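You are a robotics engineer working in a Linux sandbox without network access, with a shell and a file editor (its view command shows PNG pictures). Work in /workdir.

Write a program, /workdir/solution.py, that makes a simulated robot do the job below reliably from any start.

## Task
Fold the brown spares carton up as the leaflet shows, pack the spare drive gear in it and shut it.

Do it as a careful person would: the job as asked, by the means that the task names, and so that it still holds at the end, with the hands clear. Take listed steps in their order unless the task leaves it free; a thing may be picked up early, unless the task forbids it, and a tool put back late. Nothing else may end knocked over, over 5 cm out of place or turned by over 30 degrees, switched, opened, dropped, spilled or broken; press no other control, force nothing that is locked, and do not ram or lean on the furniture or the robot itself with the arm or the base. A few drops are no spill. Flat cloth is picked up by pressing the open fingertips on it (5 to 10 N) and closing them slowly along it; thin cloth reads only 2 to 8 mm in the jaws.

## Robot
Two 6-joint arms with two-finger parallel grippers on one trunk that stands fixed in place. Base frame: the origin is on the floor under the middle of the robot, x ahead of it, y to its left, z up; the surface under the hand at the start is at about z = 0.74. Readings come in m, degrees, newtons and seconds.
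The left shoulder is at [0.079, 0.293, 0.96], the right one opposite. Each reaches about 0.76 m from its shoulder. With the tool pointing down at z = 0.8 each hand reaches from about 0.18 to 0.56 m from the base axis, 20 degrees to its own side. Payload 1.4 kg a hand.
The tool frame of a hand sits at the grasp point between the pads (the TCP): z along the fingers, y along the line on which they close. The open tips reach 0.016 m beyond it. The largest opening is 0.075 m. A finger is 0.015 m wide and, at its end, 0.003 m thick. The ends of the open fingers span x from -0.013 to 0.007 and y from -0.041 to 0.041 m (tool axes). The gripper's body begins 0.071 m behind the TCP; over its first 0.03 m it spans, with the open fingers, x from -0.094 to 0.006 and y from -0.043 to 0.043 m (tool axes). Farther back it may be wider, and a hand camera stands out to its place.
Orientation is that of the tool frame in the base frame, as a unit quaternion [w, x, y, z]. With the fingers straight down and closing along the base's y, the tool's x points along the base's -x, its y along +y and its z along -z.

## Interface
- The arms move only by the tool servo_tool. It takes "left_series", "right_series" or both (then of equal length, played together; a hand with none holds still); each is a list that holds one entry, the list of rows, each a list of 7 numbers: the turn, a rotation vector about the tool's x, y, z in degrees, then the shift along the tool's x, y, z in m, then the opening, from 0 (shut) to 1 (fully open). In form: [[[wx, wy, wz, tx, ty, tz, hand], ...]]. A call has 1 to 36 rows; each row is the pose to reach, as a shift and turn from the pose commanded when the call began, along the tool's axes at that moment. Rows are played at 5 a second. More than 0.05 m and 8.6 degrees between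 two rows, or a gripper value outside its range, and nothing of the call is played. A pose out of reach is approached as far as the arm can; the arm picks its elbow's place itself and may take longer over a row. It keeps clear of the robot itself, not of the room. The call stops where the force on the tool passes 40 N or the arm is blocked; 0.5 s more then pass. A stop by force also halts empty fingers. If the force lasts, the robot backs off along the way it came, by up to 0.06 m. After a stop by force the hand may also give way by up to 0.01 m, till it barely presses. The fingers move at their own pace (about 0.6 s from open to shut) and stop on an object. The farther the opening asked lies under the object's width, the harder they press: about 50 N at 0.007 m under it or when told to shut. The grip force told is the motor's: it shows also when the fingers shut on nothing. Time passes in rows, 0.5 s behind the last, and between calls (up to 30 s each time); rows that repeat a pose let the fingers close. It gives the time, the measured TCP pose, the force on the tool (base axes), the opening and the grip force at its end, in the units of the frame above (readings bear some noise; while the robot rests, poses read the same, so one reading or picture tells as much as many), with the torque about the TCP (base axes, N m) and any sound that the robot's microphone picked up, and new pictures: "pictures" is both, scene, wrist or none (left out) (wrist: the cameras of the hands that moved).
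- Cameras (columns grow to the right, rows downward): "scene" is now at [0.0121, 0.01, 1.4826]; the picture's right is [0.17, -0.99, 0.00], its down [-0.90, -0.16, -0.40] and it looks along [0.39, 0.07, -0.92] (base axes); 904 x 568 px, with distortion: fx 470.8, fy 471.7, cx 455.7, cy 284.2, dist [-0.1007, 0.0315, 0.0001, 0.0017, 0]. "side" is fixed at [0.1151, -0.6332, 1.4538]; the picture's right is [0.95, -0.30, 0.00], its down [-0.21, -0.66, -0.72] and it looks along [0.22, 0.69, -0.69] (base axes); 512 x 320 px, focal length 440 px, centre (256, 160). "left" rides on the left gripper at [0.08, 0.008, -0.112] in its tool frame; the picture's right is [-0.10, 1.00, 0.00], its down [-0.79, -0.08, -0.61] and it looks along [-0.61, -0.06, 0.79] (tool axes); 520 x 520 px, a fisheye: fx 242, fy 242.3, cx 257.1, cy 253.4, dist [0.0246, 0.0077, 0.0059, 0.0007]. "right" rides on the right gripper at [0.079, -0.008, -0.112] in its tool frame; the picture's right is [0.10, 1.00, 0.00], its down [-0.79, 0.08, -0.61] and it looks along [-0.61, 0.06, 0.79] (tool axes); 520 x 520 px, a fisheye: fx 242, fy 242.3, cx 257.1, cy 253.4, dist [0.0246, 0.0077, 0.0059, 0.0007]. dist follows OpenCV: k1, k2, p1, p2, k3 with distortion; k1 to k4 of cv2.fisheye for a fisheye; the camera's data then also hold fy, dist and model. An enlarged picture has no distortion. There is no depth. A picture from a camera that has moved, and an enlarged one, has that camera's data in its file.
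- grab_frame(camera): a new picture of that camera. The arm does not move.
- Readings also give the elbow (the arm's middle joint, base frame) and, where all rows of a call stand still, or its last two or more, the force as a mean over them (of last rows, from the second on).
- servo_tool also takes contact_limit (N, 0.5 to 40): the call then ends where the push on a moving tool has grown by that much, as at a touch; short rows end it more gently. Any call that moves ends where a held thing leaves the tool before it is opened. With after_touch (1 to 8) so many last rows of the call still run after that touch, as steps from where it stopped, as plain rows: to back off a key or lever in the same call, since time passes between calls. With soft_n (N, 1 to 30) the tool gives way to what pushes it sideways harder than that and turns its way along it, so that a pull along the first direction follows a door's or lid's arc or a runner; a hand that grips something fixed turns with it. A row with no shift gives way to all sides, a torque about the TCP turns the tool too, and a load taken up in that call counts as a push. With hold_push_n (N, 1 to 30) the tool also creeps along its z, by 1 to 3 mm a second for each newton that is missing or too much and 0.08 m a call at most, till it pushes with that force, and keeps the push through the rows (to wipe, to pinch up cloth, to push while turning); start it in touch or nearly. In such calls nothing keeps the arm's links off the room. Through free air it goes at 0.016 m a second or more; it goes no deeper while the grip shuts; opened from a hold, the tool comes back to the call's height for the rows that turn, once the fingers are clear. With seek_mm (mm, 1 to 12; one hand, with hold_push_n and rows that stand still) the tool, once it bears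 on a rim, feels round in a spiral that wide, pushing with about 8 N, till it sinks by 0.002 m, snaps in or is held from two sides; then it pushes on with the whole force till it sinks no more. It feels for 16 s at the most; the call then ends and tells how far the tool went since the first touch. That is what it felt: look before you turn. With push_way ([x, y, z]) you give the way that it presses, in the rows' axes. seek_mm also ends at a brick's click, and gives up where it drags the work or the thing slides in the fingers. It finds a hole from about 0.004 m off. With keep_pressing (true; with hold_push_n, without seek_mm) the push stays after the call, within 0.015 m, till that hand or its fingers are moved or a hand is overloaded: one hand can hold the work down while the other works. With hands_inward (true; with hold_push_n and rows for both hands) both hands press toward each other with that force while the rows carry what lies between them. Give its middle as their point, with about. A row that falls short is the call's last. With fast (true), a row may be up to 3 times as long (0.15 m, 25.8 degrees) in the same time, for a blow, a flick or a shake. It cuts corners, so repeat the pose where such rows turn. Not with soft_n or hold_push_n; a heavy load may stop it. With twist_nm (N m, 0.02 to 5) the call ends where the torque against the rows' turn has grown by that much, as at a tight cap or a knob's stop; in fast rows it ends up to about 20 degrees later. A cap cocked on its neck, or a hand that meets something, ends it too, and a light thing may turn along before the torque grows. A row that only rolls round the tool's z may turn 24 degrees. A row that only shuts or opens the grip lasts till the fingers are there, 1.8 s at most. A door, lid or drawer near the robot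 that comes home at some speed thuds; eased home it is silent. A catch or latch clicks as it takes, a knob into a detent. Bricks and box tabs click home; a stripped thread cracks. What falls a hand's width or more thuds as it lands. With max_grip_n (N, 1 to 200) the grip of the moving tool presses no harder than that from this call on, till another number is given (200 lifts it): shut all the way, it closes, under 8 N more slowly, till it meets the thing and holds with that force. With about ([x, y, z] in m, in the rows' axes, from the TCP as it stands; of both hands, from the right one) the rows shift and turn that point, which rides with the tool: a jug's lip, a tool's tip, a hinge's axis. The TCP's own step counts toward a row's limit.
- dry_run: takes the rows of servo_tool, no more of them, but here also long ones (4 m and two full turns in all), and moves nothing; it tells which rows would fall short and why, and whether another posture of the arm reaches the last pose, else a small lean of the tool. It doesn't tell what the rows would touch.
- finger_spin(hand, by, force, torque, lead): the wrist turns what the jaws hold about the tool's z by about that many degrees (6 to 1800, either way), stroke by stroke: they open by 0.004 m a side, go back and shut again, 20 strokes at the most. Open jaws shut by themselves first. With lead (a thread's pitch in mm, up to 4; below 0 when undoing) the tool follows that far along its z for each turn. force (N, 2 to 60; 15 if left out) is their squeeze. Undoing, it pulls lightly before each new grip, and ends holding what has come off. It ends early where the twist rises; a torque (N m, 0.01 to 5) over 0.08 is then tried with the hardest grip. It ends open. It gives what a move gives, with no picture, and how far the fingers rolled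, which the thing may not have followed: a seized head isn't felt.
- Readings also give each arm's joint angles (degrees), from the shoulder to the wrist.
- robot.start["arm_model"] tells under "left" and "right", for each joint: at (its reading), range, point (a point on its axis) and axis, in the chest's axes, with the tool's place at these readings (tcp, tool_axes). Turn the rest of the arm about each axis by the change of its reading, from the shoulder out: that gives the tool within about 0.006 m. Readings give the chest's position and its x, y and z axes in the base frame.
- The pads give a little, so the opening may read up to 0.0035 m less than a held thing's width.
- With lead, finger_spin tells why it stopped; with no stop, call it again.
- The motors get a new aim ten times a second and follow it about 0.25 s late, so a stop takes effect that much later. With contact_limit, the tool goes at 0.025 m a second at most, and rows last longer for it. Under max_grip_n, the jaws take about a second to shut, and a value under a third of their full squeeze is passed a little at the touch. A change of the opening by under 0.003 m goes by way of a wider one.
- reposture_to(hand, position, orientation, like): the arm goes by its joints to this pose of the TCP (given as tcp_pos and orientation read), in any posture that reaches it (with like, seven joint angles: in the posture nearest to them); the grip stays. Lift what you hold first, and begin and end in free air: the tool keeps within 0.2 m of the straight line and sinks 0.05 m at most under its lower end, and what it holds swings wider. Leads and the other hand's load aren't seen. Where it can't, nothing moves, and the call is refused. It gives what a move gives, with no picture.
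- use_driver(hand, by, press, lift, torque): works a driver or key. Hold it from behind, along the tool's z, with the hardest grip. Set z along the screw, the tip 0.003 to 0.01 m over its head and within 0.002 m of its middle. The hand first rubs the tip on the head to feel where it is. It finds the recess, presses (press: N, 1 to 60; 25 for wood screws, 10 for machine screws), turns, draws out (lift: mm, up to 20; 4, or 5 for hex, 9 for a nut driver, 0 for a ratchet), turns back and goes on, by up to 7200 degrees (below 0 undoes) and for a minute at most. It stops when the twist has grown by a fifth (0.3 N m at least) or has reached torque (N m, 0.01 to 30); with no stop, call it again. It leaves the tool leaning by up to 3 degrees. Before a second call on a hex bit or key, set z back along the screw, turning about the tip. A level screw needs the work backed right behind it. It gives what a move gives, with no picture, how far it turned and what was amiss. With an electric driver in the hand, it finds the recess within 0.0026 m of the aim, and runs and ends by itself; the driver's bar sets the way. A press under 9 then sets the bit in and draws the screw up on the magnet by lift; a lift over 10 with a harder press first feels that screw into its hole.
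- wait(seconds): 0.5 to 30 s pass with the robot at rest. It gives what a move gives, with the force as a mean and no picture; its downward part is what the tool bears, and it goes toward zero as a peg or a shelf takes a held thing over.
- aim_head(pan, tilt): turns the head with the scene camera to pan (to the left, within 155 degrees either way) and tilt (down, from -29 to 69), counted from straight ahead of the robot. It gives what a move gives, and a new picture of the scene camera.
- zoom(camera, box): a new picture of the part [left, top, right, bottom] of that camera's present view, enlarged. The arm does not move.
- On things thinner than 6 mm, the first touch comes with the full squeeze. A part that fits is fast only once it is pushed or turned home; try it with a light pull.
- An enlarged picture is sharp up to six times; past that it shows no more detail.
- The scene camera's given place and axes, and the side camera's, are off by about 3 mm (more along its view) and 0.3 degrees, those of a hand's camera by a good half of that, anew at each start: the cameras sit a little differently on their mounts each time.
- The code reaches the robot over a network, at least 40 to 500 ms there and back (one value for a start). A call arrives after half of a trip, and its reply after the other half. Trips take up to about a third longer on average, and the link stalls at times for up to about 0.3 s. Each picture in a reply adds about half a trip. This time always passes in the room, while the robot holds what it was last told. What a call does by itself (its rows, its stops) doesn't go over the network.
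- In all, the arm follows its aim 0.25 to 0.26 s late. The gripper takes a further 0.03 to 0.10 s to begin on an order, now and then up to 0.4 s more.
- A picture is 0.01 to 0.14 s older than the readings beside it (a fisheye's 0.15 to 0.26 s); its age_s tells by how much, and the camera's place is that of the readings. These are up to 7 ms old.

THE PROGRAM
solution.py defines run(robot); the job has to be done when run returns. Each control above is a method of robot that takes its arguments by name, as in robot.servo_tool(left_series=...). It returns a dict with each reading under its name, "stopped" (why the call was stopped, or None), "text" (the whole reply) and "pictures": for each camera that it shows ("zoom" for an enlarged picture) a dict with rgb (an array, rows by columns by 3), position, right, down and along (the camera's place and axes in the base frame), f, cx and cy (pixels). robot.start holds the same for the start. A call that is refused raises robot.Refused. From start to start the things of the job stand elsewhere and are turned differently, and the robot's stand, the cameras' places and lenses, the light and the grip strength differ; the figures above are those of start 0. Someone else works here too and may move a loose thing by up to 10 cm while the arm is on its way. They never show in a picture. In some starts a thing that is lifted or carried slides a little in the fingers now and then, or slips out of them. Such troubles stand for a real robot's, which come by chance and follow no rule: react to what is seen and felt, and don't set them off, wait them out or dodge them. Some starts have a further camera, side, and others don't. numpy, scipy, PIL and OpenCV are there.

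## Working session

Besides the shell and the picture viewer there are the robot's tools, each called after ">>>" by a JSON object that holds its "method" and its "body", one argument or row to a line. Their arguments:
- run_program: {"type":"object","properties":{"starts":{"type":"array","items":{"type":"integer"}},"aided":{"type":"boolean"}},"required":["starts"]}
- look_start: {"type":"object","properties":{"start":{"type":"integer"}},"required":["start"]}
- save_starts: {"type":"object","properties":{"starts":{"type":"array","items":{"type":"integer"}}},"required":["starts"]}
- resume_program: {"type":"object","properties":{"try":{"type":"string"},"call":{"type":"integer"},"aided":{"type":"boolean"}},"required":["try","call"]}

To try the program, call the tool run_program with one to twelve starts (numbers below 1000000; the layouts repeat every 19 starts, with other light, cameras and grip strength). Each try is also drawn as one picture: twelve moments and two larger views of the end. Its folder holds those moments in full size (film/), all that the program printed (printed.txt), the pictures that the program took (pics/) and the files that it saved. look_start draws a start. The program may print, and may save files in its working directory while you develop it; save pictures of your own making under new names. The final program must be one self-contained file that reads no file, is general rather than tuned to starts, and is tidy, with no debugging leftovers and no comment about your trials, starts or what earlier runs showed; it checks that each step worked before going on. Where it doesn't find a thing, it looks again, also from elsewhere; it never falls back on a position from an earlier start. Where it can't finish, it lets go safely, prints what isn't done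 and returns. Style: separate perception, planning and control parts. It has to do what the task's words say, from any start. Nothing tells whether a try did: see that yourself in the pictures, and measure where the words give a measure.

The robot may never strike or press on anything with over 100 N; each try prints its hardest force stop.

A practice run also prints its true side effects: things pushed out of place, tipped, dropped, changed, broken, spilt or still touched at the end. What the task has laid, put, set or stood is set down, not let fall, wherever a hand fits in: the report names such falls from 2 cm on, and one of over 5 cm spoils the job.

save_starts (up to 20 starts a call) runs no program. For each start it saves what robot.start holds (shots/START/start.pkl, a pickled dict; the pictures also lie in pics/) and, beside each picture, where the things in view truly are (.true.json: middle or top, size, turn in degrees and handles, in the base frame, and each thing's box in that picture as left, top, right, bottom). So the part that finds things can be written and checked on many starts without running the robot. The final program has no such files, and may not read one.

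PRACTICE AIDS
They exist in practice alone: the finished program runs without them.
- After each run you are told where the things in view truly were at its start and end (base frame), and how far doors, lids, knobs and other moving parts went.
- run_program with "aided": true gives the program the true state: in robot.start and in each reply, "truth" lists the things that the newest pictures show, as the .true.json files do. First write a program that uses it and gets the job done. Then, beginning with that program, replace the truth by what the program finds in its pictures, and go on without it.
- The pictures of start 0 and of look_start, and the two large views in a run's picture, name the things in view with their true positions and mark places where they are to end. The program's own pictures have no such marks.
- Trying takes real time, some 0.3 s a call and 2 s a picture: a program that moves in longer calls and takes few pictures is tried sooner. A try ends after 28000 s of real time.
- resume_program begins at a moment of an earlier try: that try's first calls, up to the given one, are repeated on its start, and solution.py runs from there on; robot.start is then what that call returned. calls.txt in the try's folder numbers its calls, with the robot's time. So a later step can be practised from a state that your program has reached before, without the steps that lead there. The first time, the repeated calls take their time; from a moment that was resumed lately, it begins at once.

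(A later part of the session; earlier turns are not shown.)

>>> {"method": "run_program", "body": {
  "starts": [4,16,15,18,3,0],
  "aided": true
}}

```text
start 4: the program ran to its end; ended at 97 s after 75 calls; force stops 0; side effects: none; picture: runs/051_start4/film.png
truly, at the start (base frame, m): brown spares carton middle [0.289, -0.092, 0.741], turned 165.0 degrees; spare drive gear middle [0.236, 0.158, 0.759], turned -142.0 degrees; brown spares carton inside top [0.288, -0.094, 0.743], turned 165.0 degrees; brown spares carton back wall middle [0.266, -0.178, 0.741], turned to -0.0 degrees (shut 90.0, open 0.0); brown spares carton left back ear middle [0.367, -0.203, 0.741], turned to 0.0 degrees (shut 90.0, open 0.0); brown spares carton left side middle [0.389, -0.118, 0.741], turned to -0.0 degrees (shut 90.0, open 0.0); brown spares carton lid middle [0.245, -0.26, 0.741], turned to -0.0 degrees (shut 90.0, open 0.0); brown spares carton left lid wing middle [0.334, -0.285, 0.741], turned to 0.0 degrees (shut 90.0, open 0.0); brown spares carton right back ear middle [0.166, -0.151, 0.741], turned to 0.0 degrees (shut 90.0, open 0.0); brown spares carton right front ear middle [0.21, 0.019, 0.741], turned to -0.0 degrees (shut 90.0, open 0.0); brown spares carton inner wall middle [0.326, 0.054, 0.741], turned to -0.0 degrees (shut 90.0, open 0.0); brown spares carton right side middle [0.188, -0.066, 0.741], turned to -0.0 degrees (shut 90.0, open 0.0); brown spares carton wall top middle [0.319, 0.024, 0.741], turned to -0.0 degrees (shut 90.0, open 0.0); brown spares carton front wall middle [0.311, -0.006, 0.741], turned to -0.0 degrees (shut 90.0, open 0.0); brown spares carton left front ear middle [0.411, -0.033, 0.741],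 turned to -0.0 degrees (shut 90.0, open 0.0); brown spares carton right lid wing middle [0.155, -0.239, 0.741], turned to 0.0 degrees (shut 90.0, open 0.0)
truly, at the end (base frame, m): brown spares carton middle [0.301, -0.013, 0.742], turned 178.0 degrees; spare drive gear middle [0.486, 0.314, 0.759], turned -75.0 degrees; brown spares carton inside top [0.301, -0.015, 0.743], turned 178.0 degrees; brown spares carton lid flap middle [0.293, -0.266, 0.742], turned to 0.2 degrees (shut 90.0, open 0.0); brown spares carton lid middle [0.295, -0.187, 0.742], turned to 0.0 degrees (shut 90.0, open 0.0); brown spares carton right lid wing middle [0.203, -0.186, 0.742], turned to 0.5 degrees (shut 90.0, open 0.0); brown spares carton left lid wing middle [0.387, -0.192, 0.742], turned to 0.2 degrees (shut 90.0, open 0.0); brown spares carton inner wall middle [0.306, 0.137, 0.741], turned to 0.0 degrees (shut 90.0, open 0.0); brown spares carton back wall middle [0.298, -0.103, 0.742], turned to -0.0 degrees (shut 90.0, open 0.0); brown spares carton wall top middle [0.305, 0.107, 0.741], turned to -0.0 degrees (shut 90.0, open 0.0); brown spares carton right back ear middle [0.194, -0.097, 0.742], turned to 0.2 degrees (shut 90.0, open 0.0); brown spares carton left back ear middle [0.402, -0.104, 0.742], turned to 0.1 degrees (shut 90.0, open 0.0); brown spares carton front wall middle [0.304, 0.076, 0.742], turned to 0.0 degrees (shut 90.0, open 0.0); brown spares carton right front ear middle [0.2, 0.078, 0.742], turned to 0.0 degrees (shut 90.0, open 0.0); notepad middle [0.635, -0.57, 0.744], turned -86.0 degrees; brown spares carton left front ear middle [0.408, 0.071, 0.742], turned to 0.0 degrees (shut 90.0, open 0.0)
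truly, parts that move: brown spares carton back wall turns from 90 (shut) to 0 (open) degrees: -0 at the start, -0 to -0 on the way, -0 at the end; brown spares carton left back ear turns from 90 (shut) to 0 (open) degrees: 0 at the start, 0 to 0.1 on the way, 0.1 at the end; brown spares carton left side turns from 90 (shut) to 0 (open) degrees: -0 at the start, -0 to 0.1 on the way, 0.1 at the end; brown spares carton lid turns from 90 (shut) to 0 (open) degrees: -0 at the start, -0 to -0 on the way, 0 at the end; brown spares carton left lid wing turns from 90 (shut) to 0 (open) degrees: 0 at the start, 0 to 0.2 on the way, 0.2 at the end; brown spares carton right back ear turns from 90 (shut) to 0 (open) degrees: 0 at the start, 0 to 0.2 on the way, 0.2 at the end; brown spares carton right front ear turns from 90 (shut) to 0 (open) degrees: -0 at the start, -0 to -0 on the way, 0 at the end; brown spares carton inner wall turns from 90 (shut) to 0 (open) degrees: -0 at the start, -0 to 0.1 on the way, 0 at the end
75 FAILED Trouble('the side does not stay up')
end 75 82.0

start 16: the program ran to its end; ended at 712 s after 312 calls; force stops 4, the hardest at 48 N; side effects: none; picture: runs/051_start16/film.png
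truly, at the start (base frame, m): brown spares carton middle [0.395, -0.248, 0.741], turned 28.0 degrees; spare drive gear middle [0.25, 0.044, 0.759], turned 21.0 degrees; brown spares carton inside top [0.394, -0.246, 0.743], turned 28.0 degrees; brown spares carton lid flap middle [0.275, -0.026, 0.741], turned to -0.0 degrees (shut 90.0, open 0.0); brown spares carton left front ear middle [0.345, -0.374, 0.741], turned to -0.0 degrees (shut 90.0, open 0.0); brown spares carton left side middle [0.303, -0.297, 0.741], turned to -0.0 degrees (shut 90.0, open 0.0); brown spares carton lid middle [0.312, -0.095, 0.741], turned to -0.0 degrees (shut 90.0, open 0.0); brown spares carton left lid wing middle [0.23, -0.137, 0.741], turned to 0.0 degrees (shut 90.0, open 0.0); brown spares carton right lid wing middle [0.392, -0.049, 0.741], turned to 0.0 degrees (shut 90.0, open 0.0); brown spares carton front wall middle [0.437, -0.326, 0.741], turned to -0.0 degrees (shut 90.0, open 0.0); brown spares carton wall top middle [0.452, -0.353, 0.741], turned to -0.0 degrees (shut 90.0, open 0.0); brown spares carton left back ear middle [0.262, -0.22, 0.741], turned to 0.0 degrees (shut 90.0, open 0.0); brown spares carton inner wall middle [0.467, -0.38, 0.741], turned to -0.0 degrees (shut 90.0, open 0.0); brown spares carton back wall middle [0.352, -0.169, 0.741], turned to -0.0 degrees (shut 90.0, open 0.0); brown spares carton right back ear middle [0.445, -0.121, 0.741], turned to 0.0 degrees (shut 90.0, open 0.0); brown spares carton right front ear middle [0.528, -0.275, 0.741], turned to -0.0 degrees (shut 90.0, open 0.0)
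truly, at the end (base frame, m): brown spares carton middle [0.303, 0.09, 0.742], turned 0.0 degrees; spare drive gear middle [0.477, 0.322, 0.759], turned 61.0 degrees; brown spares carton inside top [0.303, 0.092, 0.743], turned 0.0 degrees; brown spares carton lid flap middle [0.303, 0.343, 0.742], turned to 0.2 degrees (shut 90.0, open 0.0); brown spares carton left lid wing middle [0.211, 0.266, 0.742], turned to 0.7 degrees (shut 90.0, open 0.0); brown spares carton lid middle [0.303, 0.264, 0.742], turned to -0.4 degrees (shut 90.0, open 0.0); brown spares carton right lid wing middle [0.395, 0.266, 0.742], turned to 0.2 degrees (shut 90.0, open 0.0); brown spares carton back wall middle [0.303, 0.18, 0.742], turned to 0.2 degrees (shut 90.0, open 0.0); brown spares carton left back ear middle [0.253, 0.151, 0.771], turned to 84.7 degrees (shut 90.0, open 0.0); brown spares carton right back ear middle [0.353, 0.151, 0.772], turned to 84.7 degrees (shut 90.0, open 0.0); brown spares carton left side middle [0.224, 0.09, 0.769], turned to 85.5 degrees (shut 90.0, open 0.0); brown spares carton right side middle [0.382, 0.09, 0.769], turned to 83.1 degrees (shut 90.0, open 0.0); brown spares carton left front ear middle [0.253, 0.03, 0.771], turned to 86.0 degrees (shut 90.0, open 0.0); brown spares carton inner wall middle [0.303, 0.021, 0.803], turned to 67.0 degrees (shut 90.0, open 0.0); brown spares carton right front ear middle [0.353, 0.03, 0.772], turned to 85.5 degrees (shut 90.0, open 0.0); brown spares carton wall top middle [0.303, -0.004, 0.789], turned to 37.5 degrees (shut 90.0, open 0.0)
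truly, parts that move: brown spares carton lid flap turns from 90 (shut) to 0 (open) degrees: -0 at the start, -0 to 0.2 on the way, 0.2 at the end; brown spares carton left front ear turns from 90 (shut) to 0 (open) degrees: -0 at the start, -21.9 to 145.7 on the way, 86 at the end; brown spares carton left side turns from 90 (shut) to 0 (open) degrees: -0 at the start, -0 to 144.2 on the way, 85.5 at the end; brown spares carton lid turns from 90 (shut) to 0 (open) degrees: -0 at the start, -0.4 to 0.9 on the way, -0.4 at the end; brown spares carton left lid wing turns from 90 (shut) to 0 (open) degrees: 0 at the start, 0 to 0.7 on the way, 0.7 at the end; brown spares carton right lid wing turns from 90 (shut) to 0 (open) degrees: 0 at the start, 0 to 0.3 on the way, 0.2 at the end; brown spares carton front wall turns from 90 (shut) to 0 (open) degrees: -0 at the start, -1.1 to 92.5 on the way, 88.3 at the end; brown spares carton wall top turns from 90 (shut) to 0 (open) degrees: -0 at the start, -0.8 to 68.6 on the way, 37.5 at the end
312 FAILED Trouble('the tabs do not click home')
end 312 711.6

start 15: the program ran to its end; ended at 750 s after 287 calls; force stops 3, the hardest at 45 N; side effects: none; picture: runs/051_start15/film.png
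truly, at the start (base frame, m): brown spares carton middle [0.251, -0.08, 0.741], turned 161.0 degrees; spare drive gear middle [0.507, 0.183, 0.759], turned -136.0 degrees; brown spares carton inside top [0.25, -0.082, 0.743], turned 161.0 degrees; brown spares carton left side middle [0.349, -0.114, 0.741], turned to -0.0 degrees (shut 90.0, open 0.0); brown spares carton left back ear middle [0.321, -0.197, 0.741], turned to 0.0 degrees (shut 90.0, open 0.0); brown spares carton back wall middle [0.222, -0.165, 0.741], turned to -0.0 degrees (shut 90.0, open 0.0); brown spares carton left front ear middle [0.377, -0.031, 0.741], turned to -0.0 degrees (shut 90.0, open 0.0); brown spares carton front wall middle [0.279, 0.004, 0.741], turned to -0.0 degrees (shut 90.0, open 0.0); brown spares carton left lid wing middle [0.282, -0.277, 0.741], turned to 0.0 degrees (shut 90.0, open 0.0); brown spares carton wall top middle [0.289, 0.033, 0.741], turned to -0.0 degrees (shut 90.0, open 0.0); brown spares carton lid middle [0.195, -0.245, 0.741], turned to -0.0 degrees (shut 90.0, open 0.0); brown spares carton right side middle [0.152, -0.047, 0.741], turned to -0.0 degrees (shut 90.0, open 0.0); brown spares carton right back ear middle [0.124, -0.13, 0.741], turned to 0.0 degrees (shut 90.0, open 0.0); brown spares carton inner wall middle [0.299, 0.062, 0.741], turned to -0.0 degrees (shut 90.0, open 0.0); brown spares carton right front ear middle [0.18, 0.036, 0.741], turned to -0.0 degrees (shut 90.0, open 0.0); brown spares carton lid flap middle [0.17, -0.32, 0.741], turned to -0.0 degrees (shut 90.0, open 0.0)
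truly, at the end (base frame, m): brown spares carton middle [0.335, 0.0, 0.742], turned 179.0 degrees; spare drive gear middle [0.507, 0.183, 0.759], turned -136.0 degrees; brown spares carton inside top [0.335, -0.001, 0.743], turned 179.0 degrees; brown spares carton lid flap middle [0.329, -0.252, 0.742], turned to 0.2 degrees (shut 90.0, open 0.0); brown spares carton right lid wing middle [0.239, -0.174, 0.742], turned to 0.6 degrees (shut 90.0, open 0.0); brown spares carton lid middle [0.331, -0.173, 0.742], turned to -0.0 degrees (shut 90.0, open 0.0); brown spares carton left lid wing middle [0.423, -0.178, 0.742], turned to 0.2 degrees (shut 90.0, open 0.0); brown spares carton wall top middle [0.336, 0.059, 0.797], turned to 75.1 degrees (shut 90.0, open 0.0); brown spares carton right front ear middle [0.288, 0.06, 0.77], turned to 89.6 degrees (shut 90.0, open 0.0); brown spares carton front wall middle [0.336, 0.062, 0.769], turned to 89.7 degrees (shut 90.0, open 0.0); brown spares carton inner wall middle [0.336, 0.055, 0.771], turned to 103.9 degrees (shut 90.0, open 0.0); brown spares carton back wall middle [0.333, -0.089, 0.742], turned to -0.0 degrees (shut 90.0, open 0.0); carton leaflet middle [0.631, -0.299, 0.873], turned -110.0 degrees; brown spares carton left front ear middle [0.384, 0.058, 0.77], turned to 89.6 degrees (shut 90.0, open 0.0); brown spares carton right back ear middle [0.285, -0.059, 0.77], turned to 84.8 degrees (shut 90.0, open 0.0); brown spares carton left back ear middle [0.381, -0.061, 0.77], turned to 85.4 degrees (shut 90.0, open 0.0)
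truly, parts that move: brown spares carton left side turns from 90 (shut) to 0 (open) degrees: -0 at the start, -0 to 140.2 on the way, 88.6 at the end; brown spares carton left back ear turns from 90 (shut) to 0 (open) degrees: 0 at the start, -11.4 to 145.8 on the way, 85.4 at the end; brown spares carton back wall turns from 90 (shut) to 0 (open) degrees: -0 at the start, -0.4 to 1 on the way, -0 at the end; brown spares carton left front ear turns from 90 (shut) to 0 (open) degrees: -0 at the start, -11.4 to 145.6 on the way, 89.6 at the end; brown spares carton front wall turns from 90 (shut) to 0 (open) degrees: -0 at the start, -3.2 to 92.5 on the way, 89.7 at the end; brown spares carton left lid wing turns from 90 (shut) to 0 (open) degrees: 0 at the start, 0 to 0.2 on the way, 0.2 at the end; brown spares carton wall top turns from 90 (shut) to 0 (open) degrees: -0 at the start, -1.5 to 97.2 on the way, 75.1 at the end; brown spares carton lid turns from 90 (shut) to 0 (open) degrees: -0 at the start, -0.2 to 0.3 on the way, -0 at the end
287 FAILED Trouble('the tabs do not click home')
end 287 749.2

start 18: the program ran to its end; ended at 842 s after 344 calls; force stops 9, the hardest at 47 N; side effects: none; picture: runs/051_start18/film.png
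truly, at the start (base frame, m): brown spares carton middle [0.304, -0.043, 0.741], turned 147.0 degrees; spare drive gear middle [0.536, 0.06, 0.759], turned -103.0 degrees; brown spares carton inside top [0.303, -0.044, 0.743], turned 147.0 degrees; brown spares carton right front ear middle [0.264, 0.087, 0.741], turned to -0.0 degrees (shut 90.0, open 0.0); brown spares carton inner wall middle [0.385, 0.084, 0.741], turned to -0.0 degrees (shut 90.0, open 0.0); brown spares carton wall top middle [0.369, 0.058, 0.741], turned to -0.0 degrees (shut 90.0, open 0.0); brown spares carton front wall middle [0.352, 0.032, 0.741], turned to -0.0 degrees (shut 90.0, open 0.0); brown spares carton right side middle [0.217, 0.013, 0.741], turned to -0.0 degrees (shut 90.0, open 0.0); brown spares carton left back ear middle [0.345, -0.173, 0.741], turned to 0.0 degrees (shut 90.0, open 0.0); brown spares carton back wall middle [0.256, -0.118, 0.741], turned to -0.0 degrees (shut 90.0, open 0.0); brown spares carton left lid wing middle [0.287, -0.241, 0.741], turned to 0.0 degrees (shut 90.0, open 0.0); brown spares carton left front ear middle [0.439, -0.025, 0.741], turned to -0.0 degrees (shut 90.0, open 0.0); brown spares carton lid middle [0.211, -0.189, 0.741], turned to -0.0 degrees (shut 90.0, open 0.0); brown spares carton left side middle [0.392, -0.099, 0.741], turned to -0.0 degrees (shut 90.0, open 0.0); brown spares carton lid flap middle [0.168, -0.256, 0.741], turned to -0.0 degrees (shut 90.0, open 0.0); brown spares carton right back ear middle [0.169, -0.061, 0.741], turned to 0.0 degrees (shut 90.0, open 0.0)
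truly, at the end (base frame, m): brown spares carton middle [0.339, 0.031, 0.742], turned -180.0 degrees; spare drive gear middle [0.536, 0.06, 0.759], turned -103.0 degrees; brown spares carton inside top [0.339, 0.029, 0.743], turned -180.0 degrees; brown spares carton lid flap middle [0.34, -0.222, 0.742], turned to 0.2 degrees (shut 90.0, open 0.0); brown spares carton right lid wing middle [0.248, -0.146, 0.742], turned to 0.8 degrees (shut 90.0, open 0.0); brown spares carton wall top middle [0.338, 0.116, 0.793], turned to 70.7 degrees (shut 90.0, open 0.0); brown spares carton lid middle [0.34, -0.143, 0.742], turned to -0.0 degrees (shut 90.0, open 0.0); brown spares carton inner wall middle [0.338, 0.095, 0.815], turned to 1.5 degrees (shut 90.0, open 0.0); brown spares carton front wall middle [0.338, 0.105, 0.766], turned to 61.6 degrees (shut 90.0, open 0.0); brown spares carton right front ear middle [0.283, 0.083, 0.775], turned to 101.4 degrees (shut 90.0, open 0.0); brown spares carton left lid wing middle [0.432, -0.145, 0.742], turned to 0.1 degrees (shut 90.0, open 0.0); brown spares carton left front ear middle [0.394, 0.083, 0.775], turned to 101.5 degrees (shut 90.0, open 0.0); brown spares carton back wall middle [0.339, -0.059, 0.742], turned to 0.0 degrees (shut 90.0, open 0.0); brown spares carton right side middle [0.255, 0.03, 0.768], turned to 75.6 degrees (shut 90.0, open 0.0); brown spares carton right back ear middle [0.284, -0.032, 0.775], turned to 82.0 degrees (shut 90.0, open 0.0); brown spares carton left back ear middle [0.394, -0.03, 0.775], turned to 84.6 degrees (shut 90.0, open 0.0)
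truly, parts that move: brown spares carton right front ear turns from 90 (shut) to 0 (open) degrees: -0 at the start, -2.1 to 172 on the way, 101.4 at the end; brown spares carton inner wall turns from 90 (shut) to 0 (open) degrees: -0 at the start, -5.1 to 48.4 on the way, 1.5 at the end; brown spares carton wall top turns from 90 (shut) to 0 (open) degrees: -0 at the start, -0.8 to 134.5 on the way, 70.7 at the end; brown spares carton front wall turns from 90 (shut) to 0 (open) degrees: -0 at the start, -4.2 to 110.9 on the way, 61.6 at the end; brown spares carton right side turns from 90 (shut) to 0 (open) degrees: -0 at the start, -0 to 135 on the way, 75.6 at the end; brown spares carton left back ear turns from 90 (shut) to 0 (open) degrees: 0 at the start, -13.1 to 144.7 on the way, 84.6 at the end; brown spares carton back wall turns from 90 (shut) to 0 (open) degrees: -0 at the start, -1.7 to 2.2 on the way, 0 at the end; brown spares carton left lid wing turns from 90 (shut) to 0 (open) degrees: 0 at the start, 0 to 0.2 on the way, 0.1 at the end
344 FAILED Trouble('the tabs do not click home')
end 344 841.4

start 3: the program ran to its end; ended at 117 s after 85 calls; force stops 0; side effects: none; picture: runs/051_start3/film.png
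truly, at the start (base frame, m): brown spares carton middle [0.375, -0.249, 0.741], turned 142.0 degrees; spare drive gear middle [0.483, -0.01, 0.759], turned 154.0 degrees; brown spares carton inside top [0.374, -0.25, 0.743], turned 142.0 degrees; brown spares carton back wall middle [0.321, -0.319, 0.741], turned to -0.0 degrees (shut 90.0, open 0.0); brown spares carton lid middle [0.269, -0.386, 0.741], turned to -0.0 degrees (shut 90.0, open 0.0); brown spares carton right back ear middle [0.24, -0.254, 0.741], turned to 0.0 degrees (shut 90.0, open 0.0); brown spares carton right lid wing middle [0.195, -0.332, 0.741], turned to 0.0 degrees (shut 90.0, open 0.0); brown spares carton left back ear middle [0.404, -0.381, 0.741], turned to 0.0 degrees (shut 90.0, open 0.0); brown spares carton left lid wing middle [0.341, -0.444, 0.741], turned to 0.0 degrees (shut 90.0, open 0.0); brown spares carton lid flap middle [0.221, -0.448, 0.741], turned to -0.0 degrees (shut 90.0, open 0.0); brown spares carton right side middle [0.293, -0.185, 0.741], turned to -0.0 degrees (shut 90.0, open 0.0); brown spares carton left side middle [0.458, -0.312, 0.741], turned to -0.0 degrees (shut 90.0, open 0.0); brown spares carton front wall middle [0.43, -0.178, 0.741], turned to -0.0 degrees (shut 90.0, open 0.0); brown spares carton right front ear middle [0.347, -0.116, 0.741], turned to -0.0 degrees (shut 90.0, open 0.0); brown spares carton left front ear middle [0.511, -0.243, 0.741], turned to -0.0 degrees (shut 90.0, open 0.0); brown spares carton wall top middle [0.449, -0.153, 0.741], turned to -0.0 degrees (shut 90.0, open 0.0)
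truly, at the end (base frame, m): brown spares carton middle [0.306, -0.015, 0.742], turned 178.0 degrees; spare drive gear middle [0.479, 0.311, 0.759], turned -171.0 degrees; brown spares carton inside top [0.306, -0.016, 0.743], turned 178.0 degrees; brown spares carton lid flap middle [0.297, -0.267, 0.742], turned to 0.4 degrees (shut 90.0, open 0.0); brown spares carton lid middle [0.299, -0.188, 0.741], turned to 0.0 degrees (shut 90.0, open 0.0); brown spares carton right lid wing middle [0.207, -0.187, 0.742], turned to 0.7 degrees (shut 90.0, open 0.0); brown spares carton left lid wing middle [0.391, -0.194, 0.742], turned to 0.5 degrees (shut 90.0, open 0.0); brown spares carton inner wall middle [0.311, 0.136, 0.742], turned to 0.1 degrees (shut 90.0, open 0.0); brown spares carton back wall middle [0.302, -0.104, 0.742], turned to -0.0 degrees (shut 90.0, open 0.0); brown spares carton wall top middle [0.31, 0.105, 0.742], turned to -0.1 degrees (shut 90.0, open 0.0); brown spares carton right back ear middle [0.199, -0.099, 0.742], turned to 0.1 degrees (shut 90.0, open 0.0); brown spares carton left back ear middle [0.406, -0.106, 0.742], turned to 0.1 degrees (shut 90.0, open 0.0); brown spares carton right front ear middle [0.205, 0.077, 0.742], turned to 0.0 degrees (shut 90.0, open 0.0); brown spares carton front wall middle [0.309, 0.075, 0.742], turned to 0.0 degrees (shut 90.0, open 0.0); brown spares carton left front ear middle [0.413, 0.069, 0.742], turned to 0.0 degrees (shut 90.0, open 0.0); pinion shaft middle [0.385, 0.817, 0.78], turned -90.0 degrees
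truly, parts that move: brown spares carton back wall turns from 90 (shut) to 0 (open) degrees: -0 at the start, -0 to -0 on the way, -0 at the end; brown spares carton lid turns from 90 (shut) to 0 (open) degrees: -0 at the start, -0 to -0 on the way, 0 at the end; brown spares carton right back ear turns from 90 (shut) to 0 (open) degrees: 0 at the start, 0 to 0.1 on the way, 0.1 at the end; brown spares carton right lid wing turns from 90 (shut) to 0 (open) degrees: 0 at the start, 0 to 0.7 on the way, 0.7 at the end; brown spares carton left back ear turns from 90 (shut) to 0 (open) degrees: 0 at the start, 0 to 0.2 on the way, 0.1 at the end; brown spares carton left lid wing turns from 90 (shut) to 0 (open) degrees: 0 at the start, 0 to 0.5 on the way, 0.5 at the end; brown spares carton lid flap turns from 90 (shut) to 0 (open) degrees: -0 at the start, -0 to 0.4 on the way, 0.4 at the end; brown spares carton right side turns from 90 (shut) to 0 (open) degrees: -0 at the start, -0 to 0.2 on the way, 0.2 at the end
85 FAILED Trouble('the side does not stay up')
end 85 102.0

start 0: the program ran to its end; ended at 723 s after 315 calls; force stops 5, the hardest at 52 N; side effects: none; picture: runs/051_start0/film.png
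truly, at the start (base frame, m): brown spares carton middle [0.26, -0.002, 0.741], turned -152.0 degrees; spare drive gear middle [0.468, 0.241, 0.759], turned 99.0 degrees; brown spares carton inside top [0.261, -0.004, 0.743], turned -152.0 degrees; brown spares carton left front ear middle [0.31, 0.124, 0.741], turned to -0.0 degrees (shut 90.0, open 0.0); brown spares carton back wall middle [0.302, -0.081, 0.741], turned to -0.0 degrees (shut 90.0, open 0.0); brown spares carton left side middle [0.352, 0.047, 0.741], turned to -0.0 degrees (shut 90.0, open 0.0); brown spares carton right back ear middle [0.21, -0.129, 0.741], turned to 0.0 degrees (shut 90.0, open 0.0); brown spares carton right side middle [0.168, -0.052, 0.741], turned to -0.0 degrees (shut 90.0, open 0.0); brown spares carton lid middle [0.342, -0.155, 0.741], turned to -0.0 degrees (shut 90.0, open 0.0); brown spares carton wall top middle [0.203, 0.104, 0.741], turned to -0.0 degrees (shut 90.0, open 0.0); brown spares carton inner wall middle [0.189, 0.13, 0.741], turned to -0.0 degrees (shut 90.0, open 0.0); brown spares carton front wall middle [0.218, 0.076, 0.741], turned to -0.0 degrees (shut 90.0, open 0.0); brown spares carton right lid wing middle [0.263, -0.201, 0.741], turned to 0.0 degrees (shut 90.0, open 0.0); brown spares carton left back ear middle [0.393, -0.03, 0.741], turned to 0.0 degrees (shut 90.0, open 0.0); brown spares carton left lid wing middle [0.425, -0.114, 0.741], turned to 0.0 degrees (shut 90.0, open 0.0); brown spares carton right front ear middle [0.127, 0.026, 0.741], turned to -0.0 degrees (shut 90.0, open 0.0)
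truly, at the end (base frame, m): brown spares carton middle [0.314, 0.048, 0.742], turned -176.0 degrees; spare drive gear middle [0.468, 0.241, 0.759], turned 99.0 degrees; brown spares carton inside top [0.315, 0.046, 0.743], turned -176.0 degrees; brown spares carton lid flap middle [0.33, -0.204, 0.742], turned to 0.2 degrees (shut 90.0, open 0.0); brown spares carton wall top middle [0.309, 0.143, 0.789], turned to 33.1 degrees (shut 90.0, open 0.0); brown spares carton inner wall middle [0.31, 0.118, 0.803], turned to 70.2 degrees (shut 90.0, open 0.0); brown spares carton front wall middle [0.31, 0.126, 0.764], turned to 52.9 degrees (shut 90.0, open 0.0); brown spares carton right lid wing middle [0.234, -0.134, 0.742], turned to 0.2 degrees (shut 90.0, open 0.0); brown spares carton lid middle [0.325, -0.125, 0.742], turned to -0.0 degrees (shut 90.0, open 0.0); brown spares carton right front ear middle [0.261, 0.105, 0.772], turned to 85.6 degrees (shut 90.0, open 0.0); brown spares carton left front ear middle [0.362, 0.111, 0.773], turned to 86.0 degrees (shut 90.0, open 0.0); brown spares carton left lid wing middle [0.417, -0.122, 0.742], turned to 0.2 degrees (shut 90.0, open 0.0); notepad middle [0.635, -0.52, 0.744], turned -86.0 degrees; brown spares carton right side middle [0.236, 0.043, 0.769], turned to 84.7 degrees (shut 90.0, open 0.0); brown spares carton back wall middle [0.32, -0.041, 0.742], turned to 0.0 degrees (shut 90.0, open 0.0); brown spares carton left side middle [0.394, 0.053, 0.769], turned to 82.5 degrees (shut 90.0, open 0.0)
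truly, parts that move: brown spares carton left front ear turns from 90 (shut) to 0 (open) degrees: -0 at the start, -9.6 to 145.8 on the way, 86 at the end; brown spares carton back wall turns from 90 (shut) to 0 (open) degrees: -0 at the start, -1.2 to 0.6 on the way, 0 at the end; brown spares carton left side turns from 90 (shut) to 0 (open) degrees: -0 at the start, -0 to 139.4 on the way, 82.5 at the end; brown spares carton right back ear turns from 90 (shut) to 0 (open) degrees: 0 at the start, -18.4 to 146.2 on the way, 82.4 at the end; brown spares carton right side turns from 90 (shut) to 0 (open) degrees: -0 at the start, -0 to 143 on the way, 84.7 at the end; brown spares carton lid turns from 90 (shut) to 0 (open) degrees: -0 at the start, -0.4 to 0.8 on the way, -0 at the end; brown spares carton wall top turns from 90 (shut) to 0 (open) degrees: -0 at the start, -0.9 to 59.8 on the way, 33.1 at the end; brown spares carton inner wall turns from 90 (shut) to 0 (open) degrees: -0 at the start, -0 to 122.8 on the way, 70.2 at the end
315 FAILED Trouble('the tabs do not click home')
end 315 722.8
```

```bash
cd /workdir; grep -v "gear\|moved?" runs/051_start4/trace.txt | cut -c1-230 | head -30; for s in 15 0; do echo == $s; awk '/folding the back ears in/{f=1} f{print}' runs/051_start$s/trace.txt | cut -c1-200 | head -36; done
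```

```text
[8] misses [3.9 6.3 8.8 4.4 8.9] |
[8] calibrated 5 [288.9 -90.8 165.2] |
[10] seen [287.1 -89.5 165.4] 0.65  |
[11] CHECKPOINT after finding the blank call 11 t 22.2 | @=(289, -92, 741, 165, 0)
[21] seen [286.9 -89.5 165.4] 0.66  |
[28] touch left 2.4 8.6 | @=(289, -92, 742, 165, 0)
[29] touch right -3.7 3.3 |
[33] seen [299.2 -11.9 178.1] 0.77  | @=(301, -13, 742, 178, 0)
[42] misses [1.1 1.7 2.8 3.6 1.7 2.  1.4 2.2 2.1 1.7 2.8 2.5 2.9 1.9 3.  1.9] |
[42] calibrated 11 [295.  -16.4 176.7] |
[44] seen [295.6 -17.2 176.7] 0.77  |
[45] CHECKPOINT after laying the blank ready call 45 t 82.0 | @=(301, -13, 742, 178, 0)
[45] TROUBLE the left hand cannot reach where it is needed ['pinch:1650', 'pinch:1635', 'swing:812', 'swing_to:669'] |
[46] seen [295.5 -17.4 176.7] 0.77 LS~-1 |
[46] TROUBLE the left hand cannot reach where it is needed ['pinch:1650', 'pinch:1635', 'swing:812', 'swing_to:669'] |
[47] seen [295.5 -17.4 176.7] 0.77 LS~-1 |
[47] TROUBLE the left hand cannot reach where it is needed ['pinch:1650', 'pinch:1635', 'swing:812', 'swing_to:669'] |
[48] seen [295.5 -17.4 176.7] 0.77 LS~-1 |
[48] TROUBLE the left hand cannot reach where it is needed ['pinch:1650', 'pinch:1635', 'swing:812', 'swing_to:669'] |
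[49] seen [295.5 -17.4 176.7] 0.77 LS~-1 |
[49] TROUBLE the left hand cannot reach where it is needed ['pinch:1650', 'pinch:1635', 'swing:812', 'swing_to:669'] |
[50] seen [295.5 -17.4 176.7] 0.77 LS~-1 |
[50] TROUBLE the left hand cannot reach where it is needed ['pinch:1650', 'pinch:1635', 'swing:812', 'swing_to:669'] |
[51] seen [295.5 -17.4 176.7] 0.77 LS~-1 |
[51] TROUBLE the left hand cannot reach where it is needed ['pinch:1650', 'pinch:1635', 'swing:812', 'swing_to:669'] |
[52] seen [295.5 -17.4 176.7] 0.77 LS~-1 |
[52] TROUBLE the left hand cannot reach where it is needed ['pinch:1650', 'pinch:1635', 'swing:812', 'swing_to:669'] |
[53] seen [295.5 -17.4 176.7] 0.77 LS~-1 |
[53] TROUBLE the left hand cannot reach where it is needed ['pinch:1650', 'pinch:1635', 'swing:812', 'swing_to:669'] |
[54] seen [295.5 -17.4 176.7] 0.77 LS~-1 |
== 15
[182] CHECKPOINT after folding the back ears in call 182 t 501.7 | LFE=86 RFE=86 LBE=86 RBE=86 LS=83 RS=86 FW=-1 @=(347, -6, 742, 179, 0)
[185] touch left 0.2 6.3 | FW=0
[187] shut 54.3 53.0 [ 2.4  0.2 24.7] | RS=85 @=(347, -2, 742, 179, 0)
[188] tilted 49.5 [ 4.1 -1.6 19.4] | LFE=88 RBE=85 WT=3 IW=33 @=(347, -3, 742, 179, 0)
[191] seen [345.8   1.9 179.6] 0.97 IW~13 | LFE=86 WT=0 IW=13 @=(345, -6, 742, 178, 0)
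[195] touch left -0.5 11.1 | RFE=85 @=(345, -8, 742, 178, 0)
[197] shut 50.4 51.6 [ 1.5 -0.2 25.5] | WT=-2 @=(345, -3, 742, 178, 0)
[198] tilted 49.5 [ 1.   1.  21.2] | LFE=89 WT=2 IW=45
[201] seen [343.4   2.  179.2] 0.97 IW~21 | LFE=86 WT=0 IW=21 @=(343, -6, 742, 178, 0)
[206] lifted tip [ 14.3 -45.8  93.4] off [-0.6  0.4  0.4] F [ 2.2 -2.6  1. ] w 0.6 | LFE=89 RFE=89 FW=86 WT=7 IW=34 @=(343, -6, 741, 178, 0)
[211] seen [344.8   2.1 179.1] 0.93 FW~48 WT~1 IW~23 | LFE=86 RFE=86 FW=48 WT=1 IW=23 @=(343, -5, 742, 178, 0)
[212] CHECKPOINT after raising the front wall call 212 t 583.0 | LFE=86 RFE=86 LBE=86 RBE=85 LS=83 RS=85 FW=48 WT=1 IW=23 @=(343, -5, 742, 178, 0)
[217] stood tip [  5.4 -75.4  51.9] off [ 0.4 -2.8 -2.1] F [-0.6 -3.3  2.3] w 24.0 | LFE=90 RFE=90 RS=84 FW=90 WT=5 IW=26 @=(342, -3, 741, 178, 0)
[218] worked tip [ 15.1 -70.4  49.2] off [ 0.3 -1.1 -3.2] F [-0.6 -5.7  5.6] w 24.3 | LFE=106 RFE=111 LS=82 FW=92 WT=14 IW=39
[219] worked tip [ 15.2 -71.6  49.9] off [ 0.3 -2.7 -3.2] F [ 1.7 -5.6  8. ] w 24.3 | LFE=108 RFE=116 WT=26 IW=41
[220] worked tip [ 14.5 -72.2  50.7] off [-0.4 -3.2 -2.9] F [ 0.2 -2.   5.3] w 24.3 | LFE=106 RFE=110 WT=45
[221] worked tip [ 14.7 -73.8  54.8] off [-0.1 -4.5  0.8] F [ 1.  -4.3 14.1] w 24.3 | LFE=105 RFE=109 WT=48
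[222] worked tip [  4.9 -73.7  57.6] off [-0.  -4.3  4.7] F [-3.1 -1.7 23.8] w 24.0 | WT=49
[223] worked tip [  8.7 -45.7  53. ] off [ 3.3 -8.3  8.4] F [-2.6 -7.6 31.1] w 23.7 | RFE=108 LS=83 WT=50
  NOTE 224 stopped in row 2 (left hand): the force on the tool passed its limit at 45 N (the readings are from after the stop); the commanded pose is now the measured one ['stopped in row 2 (left hand
[224] TROUBLE a move was cut short ['roll_over:1753', 'work:821', 'move:807', 'play:2022', 'play:791', 'cut_short:803'] | LFE=97 RFE=97 LS=84 FW=91 WT=54 @=(340, -2, 741, 178, 0)
[228] seen [342.7   4.  179.4] 0.72 FW~52 WT~1 IW~23 | LFE=86 RFE=86 LS=83 FW=52 WT=28 IW=23 @=(341, -3, 742, 178, 0)
[233] stood tip [  7.6 -72.7  45.7] off [ 2.4 -0.2 -8.1] F [-2.7 -2.6  0.4] w 24.3 | LFE=94 RFE=94 FW=91 WT=36 IW=24 @=(340, 2, 741, 178, 0)
[234] worked tip [  7.6 -69.9  41.8] off [  2.5  -0.5 -10.5] F [ 0.6 -4.2  4.9] w 24.6 | LFE=105 RFE=107 RS=83 FW=92 WT=53 IW=30
[235] worked tip [  8.  -72.2  44. ] off [ 2.7 -3.1 -9. ] F [ 1.8 -8.5 12.4] w 24.6 | RFE=108 WT=54 IW=32
[236] worked tip [  8.5 -74.3  47.9] off [ 3.2 -5.3 -5.7] F [ -1.7 -11.9  20.5] w 24.3 | LFE=106 WT=55 IW=34
[237] worked tip [  8.6 -76.6  52.2] off [ 3.2 -7.2 -1.8] F [-3.2 -8.  27.3] w 24.3 | RS=84
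[238] worked tip [  9.9 -78.5  54.1] off [ 4.6 -8.5  0.9] F [-2.5 -5.  29.4] w 24.3 | LS=84 WT=56 IW=35
  NOTE 239 stopped in row 2 (left hand): the force on the tool passed its limit at 43 N (the readings are from after the stop); the commanded pose is now the measured one ['stopped in row 2 (left hand
[239] TROUBLE a move was cut short ['roll_over:1753', 'work:821', 'move:807', 'play:2022', 'play:791', 'cut_short:803'] | LFE=100 RFE=100 FW=91 IW=37 @=(338, 3, 741, 179, 0)
[243] seen [339.8   7.9 179.7] 0.88 FW~52 WT~23 IW~37 | LFE=86 RFE=86 LS=83 FW=52 WT=31 IW=24 @=(338, 0, 742, 179, 0)
  NOTE 246 stopped in row 5 (right hand): the force on the tool passed its limit at 40 N (the readings are from after the stop); the commanded pose is now the measured one ['stopped in row 5 (right ha
[246] TROUBLE a move was cut short ['roll_over:1749', 'hold_floor:1722', 'hold:1516', 'move:807', 'play:2022', 'play:791', 'cut_short:803'] | @=(337, 2, 741, 179, 0)
[250] seen [340.1   9.4 179.7] 0.86 FW~51 WT~23 IW~37 | @=(338, 2, 742, 179, 0)
[255] stood tip [ 14.7 -64.9  47.6] off [-0.2 -0.7 -0.7] F [-0.2 -2.   2.5] w 24.0 | LFE=93 RFE=93 FW=91 WT=35 IW=25 @=(338, 3, 741, 179, 0)
[256] worked tip [ 14.  -70.9  45.1] off [-0.8 -2.8 -5.3] F [0.3 0.  4.1] w 24.3 | RFE=92 FW=88 WT=54 IW=36
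== 0
[203] CHECKPOINT after folding the back ears in call 203 t 480.3 | LFE=86 RFE=86 LBE=85 RBE=86 LS=82 RS=85 @=(345, 5, 742, 181, 0)
[206] touch left 0.4 10.5 | @=(344, 4, 742, 181, 0)
[208] shut 54.1 53.0 [ 2.8  0.  24.2] | RFE=85 @=(344, 10, 742, 181, 0)
[209] tilted 49.1 [ 1.3  1.3 20.1] | LFE=88 WT=2 IW=33 @=(344, 9, 742, 181, 0)
[212] seen [343.3  -3.  180. ] 0.98 IW~12 | LFE=86 RS=84 WT=-1 IW=13 @=(343, 1, 742, 181, 0)
[215] touch left 0.1 4.4 | WT=0 @=(343, -1, 742, 181, 0)
[217] shut 57.3 51.8 [ 0.6  0.5 26.2] | WT=-1 @=(343, 3, 742, 181, 0)
[218] tilted 49.4 [ 1.   0.7 20. ] | WT=2 IW=38
[221] seen [342.1  -2.8 180. ] 0.97 IW~16 | WT=0 IW=17 @=(342, 1, 742, 181, 0)
[224] touch left -0.1 4.3 |
[226] shut 53.1 51.0 [ 1.2  1.1 25.8] | WT=-1 @=(341, 5, 742, 181, 0)
[227] tilted 48.3 [ 2.5  0.4 19.7] | LFE=88 LS=83 WT=2 IW=47
[230] seen [340.4  -2.  179.9] 0.96 IW~22 | LFE=86 LS=82 WT=0 IW=23 @=(340, 2, 742, 181, 0)
  NOTE 233 stopped in row 8 (right hand): the force on the tool passed its limit at 40 N (the readings are from after the stop); the commanded pose is now the measured one ['stopped in row 8 (right ha
[233] TROUBLE a move was cut short ['lift_front_wall:1731', 'hold_floor:1722', 'hold:1516', 'move:807', 'play:2022', 'play:791', 'cut_short:803'] | @=(339, 7, 741, 181, 0)
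[237] seen [340.4   2.4 179.9] 0.97 FW~2 WT~-1 IW~23 | @=(340, 6, 741, 181, 0)
[242] lifted tip [ 15.3 -45.1  93.6] off [0.3 0.6 0.7] F [ 3.4 -1.8  0.5] w 0.0 | LFE=89 RFE=89 LBE=84 FW=88 WT=7 IW=34 @=(339, 12, 741, 181, 0)
[247] seen [340.1   9.1 179.7] 0.91 FW~49 WT~-0 IW~25 | LFE=86 RFE=86 FW=48 WT=1 IW=24 @=(338, 13, 742, 181, 0)
[248] CHECKPOINT after raising the front wall call 248 t 586.9 | LFE=86 RFE=86 LBE=84 RBE=86 LS=82 RS=84 FW=48 WT=1 IW=24 @=(338, 13, 742, 181, 0)
[253] stood tip [  5.9 -74.   51.9] off [ 0.9 -1.4 -2.1] F [ 1.8 -4.   3.1] w 23.8 | LFE=94 RFE=95 RS=83 FW=91 WT=7 IW=30 @=(338, 20, 741, 181, 0)
[254] worked tip [ 15.7 -70.   48.9] off [ 0.8 -1.  -3.3] F [-2.5 -3.4  6.5] w 24.2 | LFE=108 RFE=113 FW=93 WT=14 IW=42
[255] worked tip [ 15.2 -71.7  49.4] off [ 0.3 -2.7 -3.5] F [ 1.2 -3.5  7.2] w 24.2 | LFE=109 RFE=115 LS=81 WT=26 IW=45
[256] worked tip [ 14.9 -72.9  50. ] off [ 0.1 -4.  -3.4] F [ 1.8 -2.4  7.2] w 24.2 | LFE=108 RFE=112 RS=82 WT=41
[257] worked tip [  4.9 -74.1  54.3] off [-0.  -5.   0.5] F [-0.6 -4.4 14.8] w 24.0 | LS=82 WT=44
[258] worked tip [  5.  -74.7  57.8] off [-0.  -5.2  5.1] F [-2.1 -2.7 23.3] w 23.8 |
[259] worked tip [  8.9 -47.1  53.9] off [ 3.6 -9.3  9.4] F [-2.6 -8.1 31.5] w 23.4 | RFE=111 WT=46
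  NOTE 260 stopped in row 2 (left hand): the force on the tool passed its limit at 51 N (the readings are from after the stop); the commanded pose is now the measured one ['stopped in row 2 (left hand
[260] TROUBLE a move was cut short ['roll_over:1753', 'work:821', 'move:807', 'play:2022', 'play:791', 'cut_short:803'] | LFE=99 RFE=99 RS=83 FW=91 WT=48 @=(336, 21, 741, 181, 0)
[264] seen [338.5  14.9 180. ] 0.72 FW~52 WT~0 IW~25 | LFE=86 RFE=86 FW=52 WT=24 IW=25 @=(336, 19, 741, 181, 0)
  NOTE 267 stopped in row 9 (right hand): the force on the tool passed its limit at 44 N (the readings are from after the stop); the commanded pose is now the measured one ['stopped in row 9 (right ha
[267] TROUBLE a move was cut short ['roll_over:1749', 'hold_floor:1722', 'hold:1516', 'move:807', 'play:2022', 'play:791', 'cut_short:803'] | RFE=85 RBE=85 FW=50 @=(336, 30, 741, 181, 0)
[271] seen [338.3  23.4 179.9] 0.73 FW~51 WT~-0 IW~25 | @=(336, 27, 741, 181, 0)
[276] stood tip [  6.  -72.5  53.5] off [ 1.  -0.  -0.3] F [ 1.2 -2.3  0.8] w 24.2 | LFE=89 RFE=89 RS=82 FW=86 WT=25 @=(336, 33, 741, 181, 0)
[277] worked tip [ 15.8 -68.6  49.3] off [ 0.9  0.2 -2.9] F [-0.8 -1.4  4.6] w 24.3 | LFE=93 RFE=93 FW=91 WT=29 IW=27
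[278] worked tip [ 15.2 -69.9  48. ] off [ 0.4 -1.  -4.9] F [ 0.4 -0.3  2.1] w 24.3 | LFE=95 RFE=95 WT=41 IW=36 @=(336, 34, 741, 181, 0)
[279] worked tip [ 15.1 -71.9  49.4] off [ 0.3 -2.9 -3.9] F [-3.1 -0.3  4.5] w 24.3 | LFE=97 RFE=97 WT=48 IW=41
```

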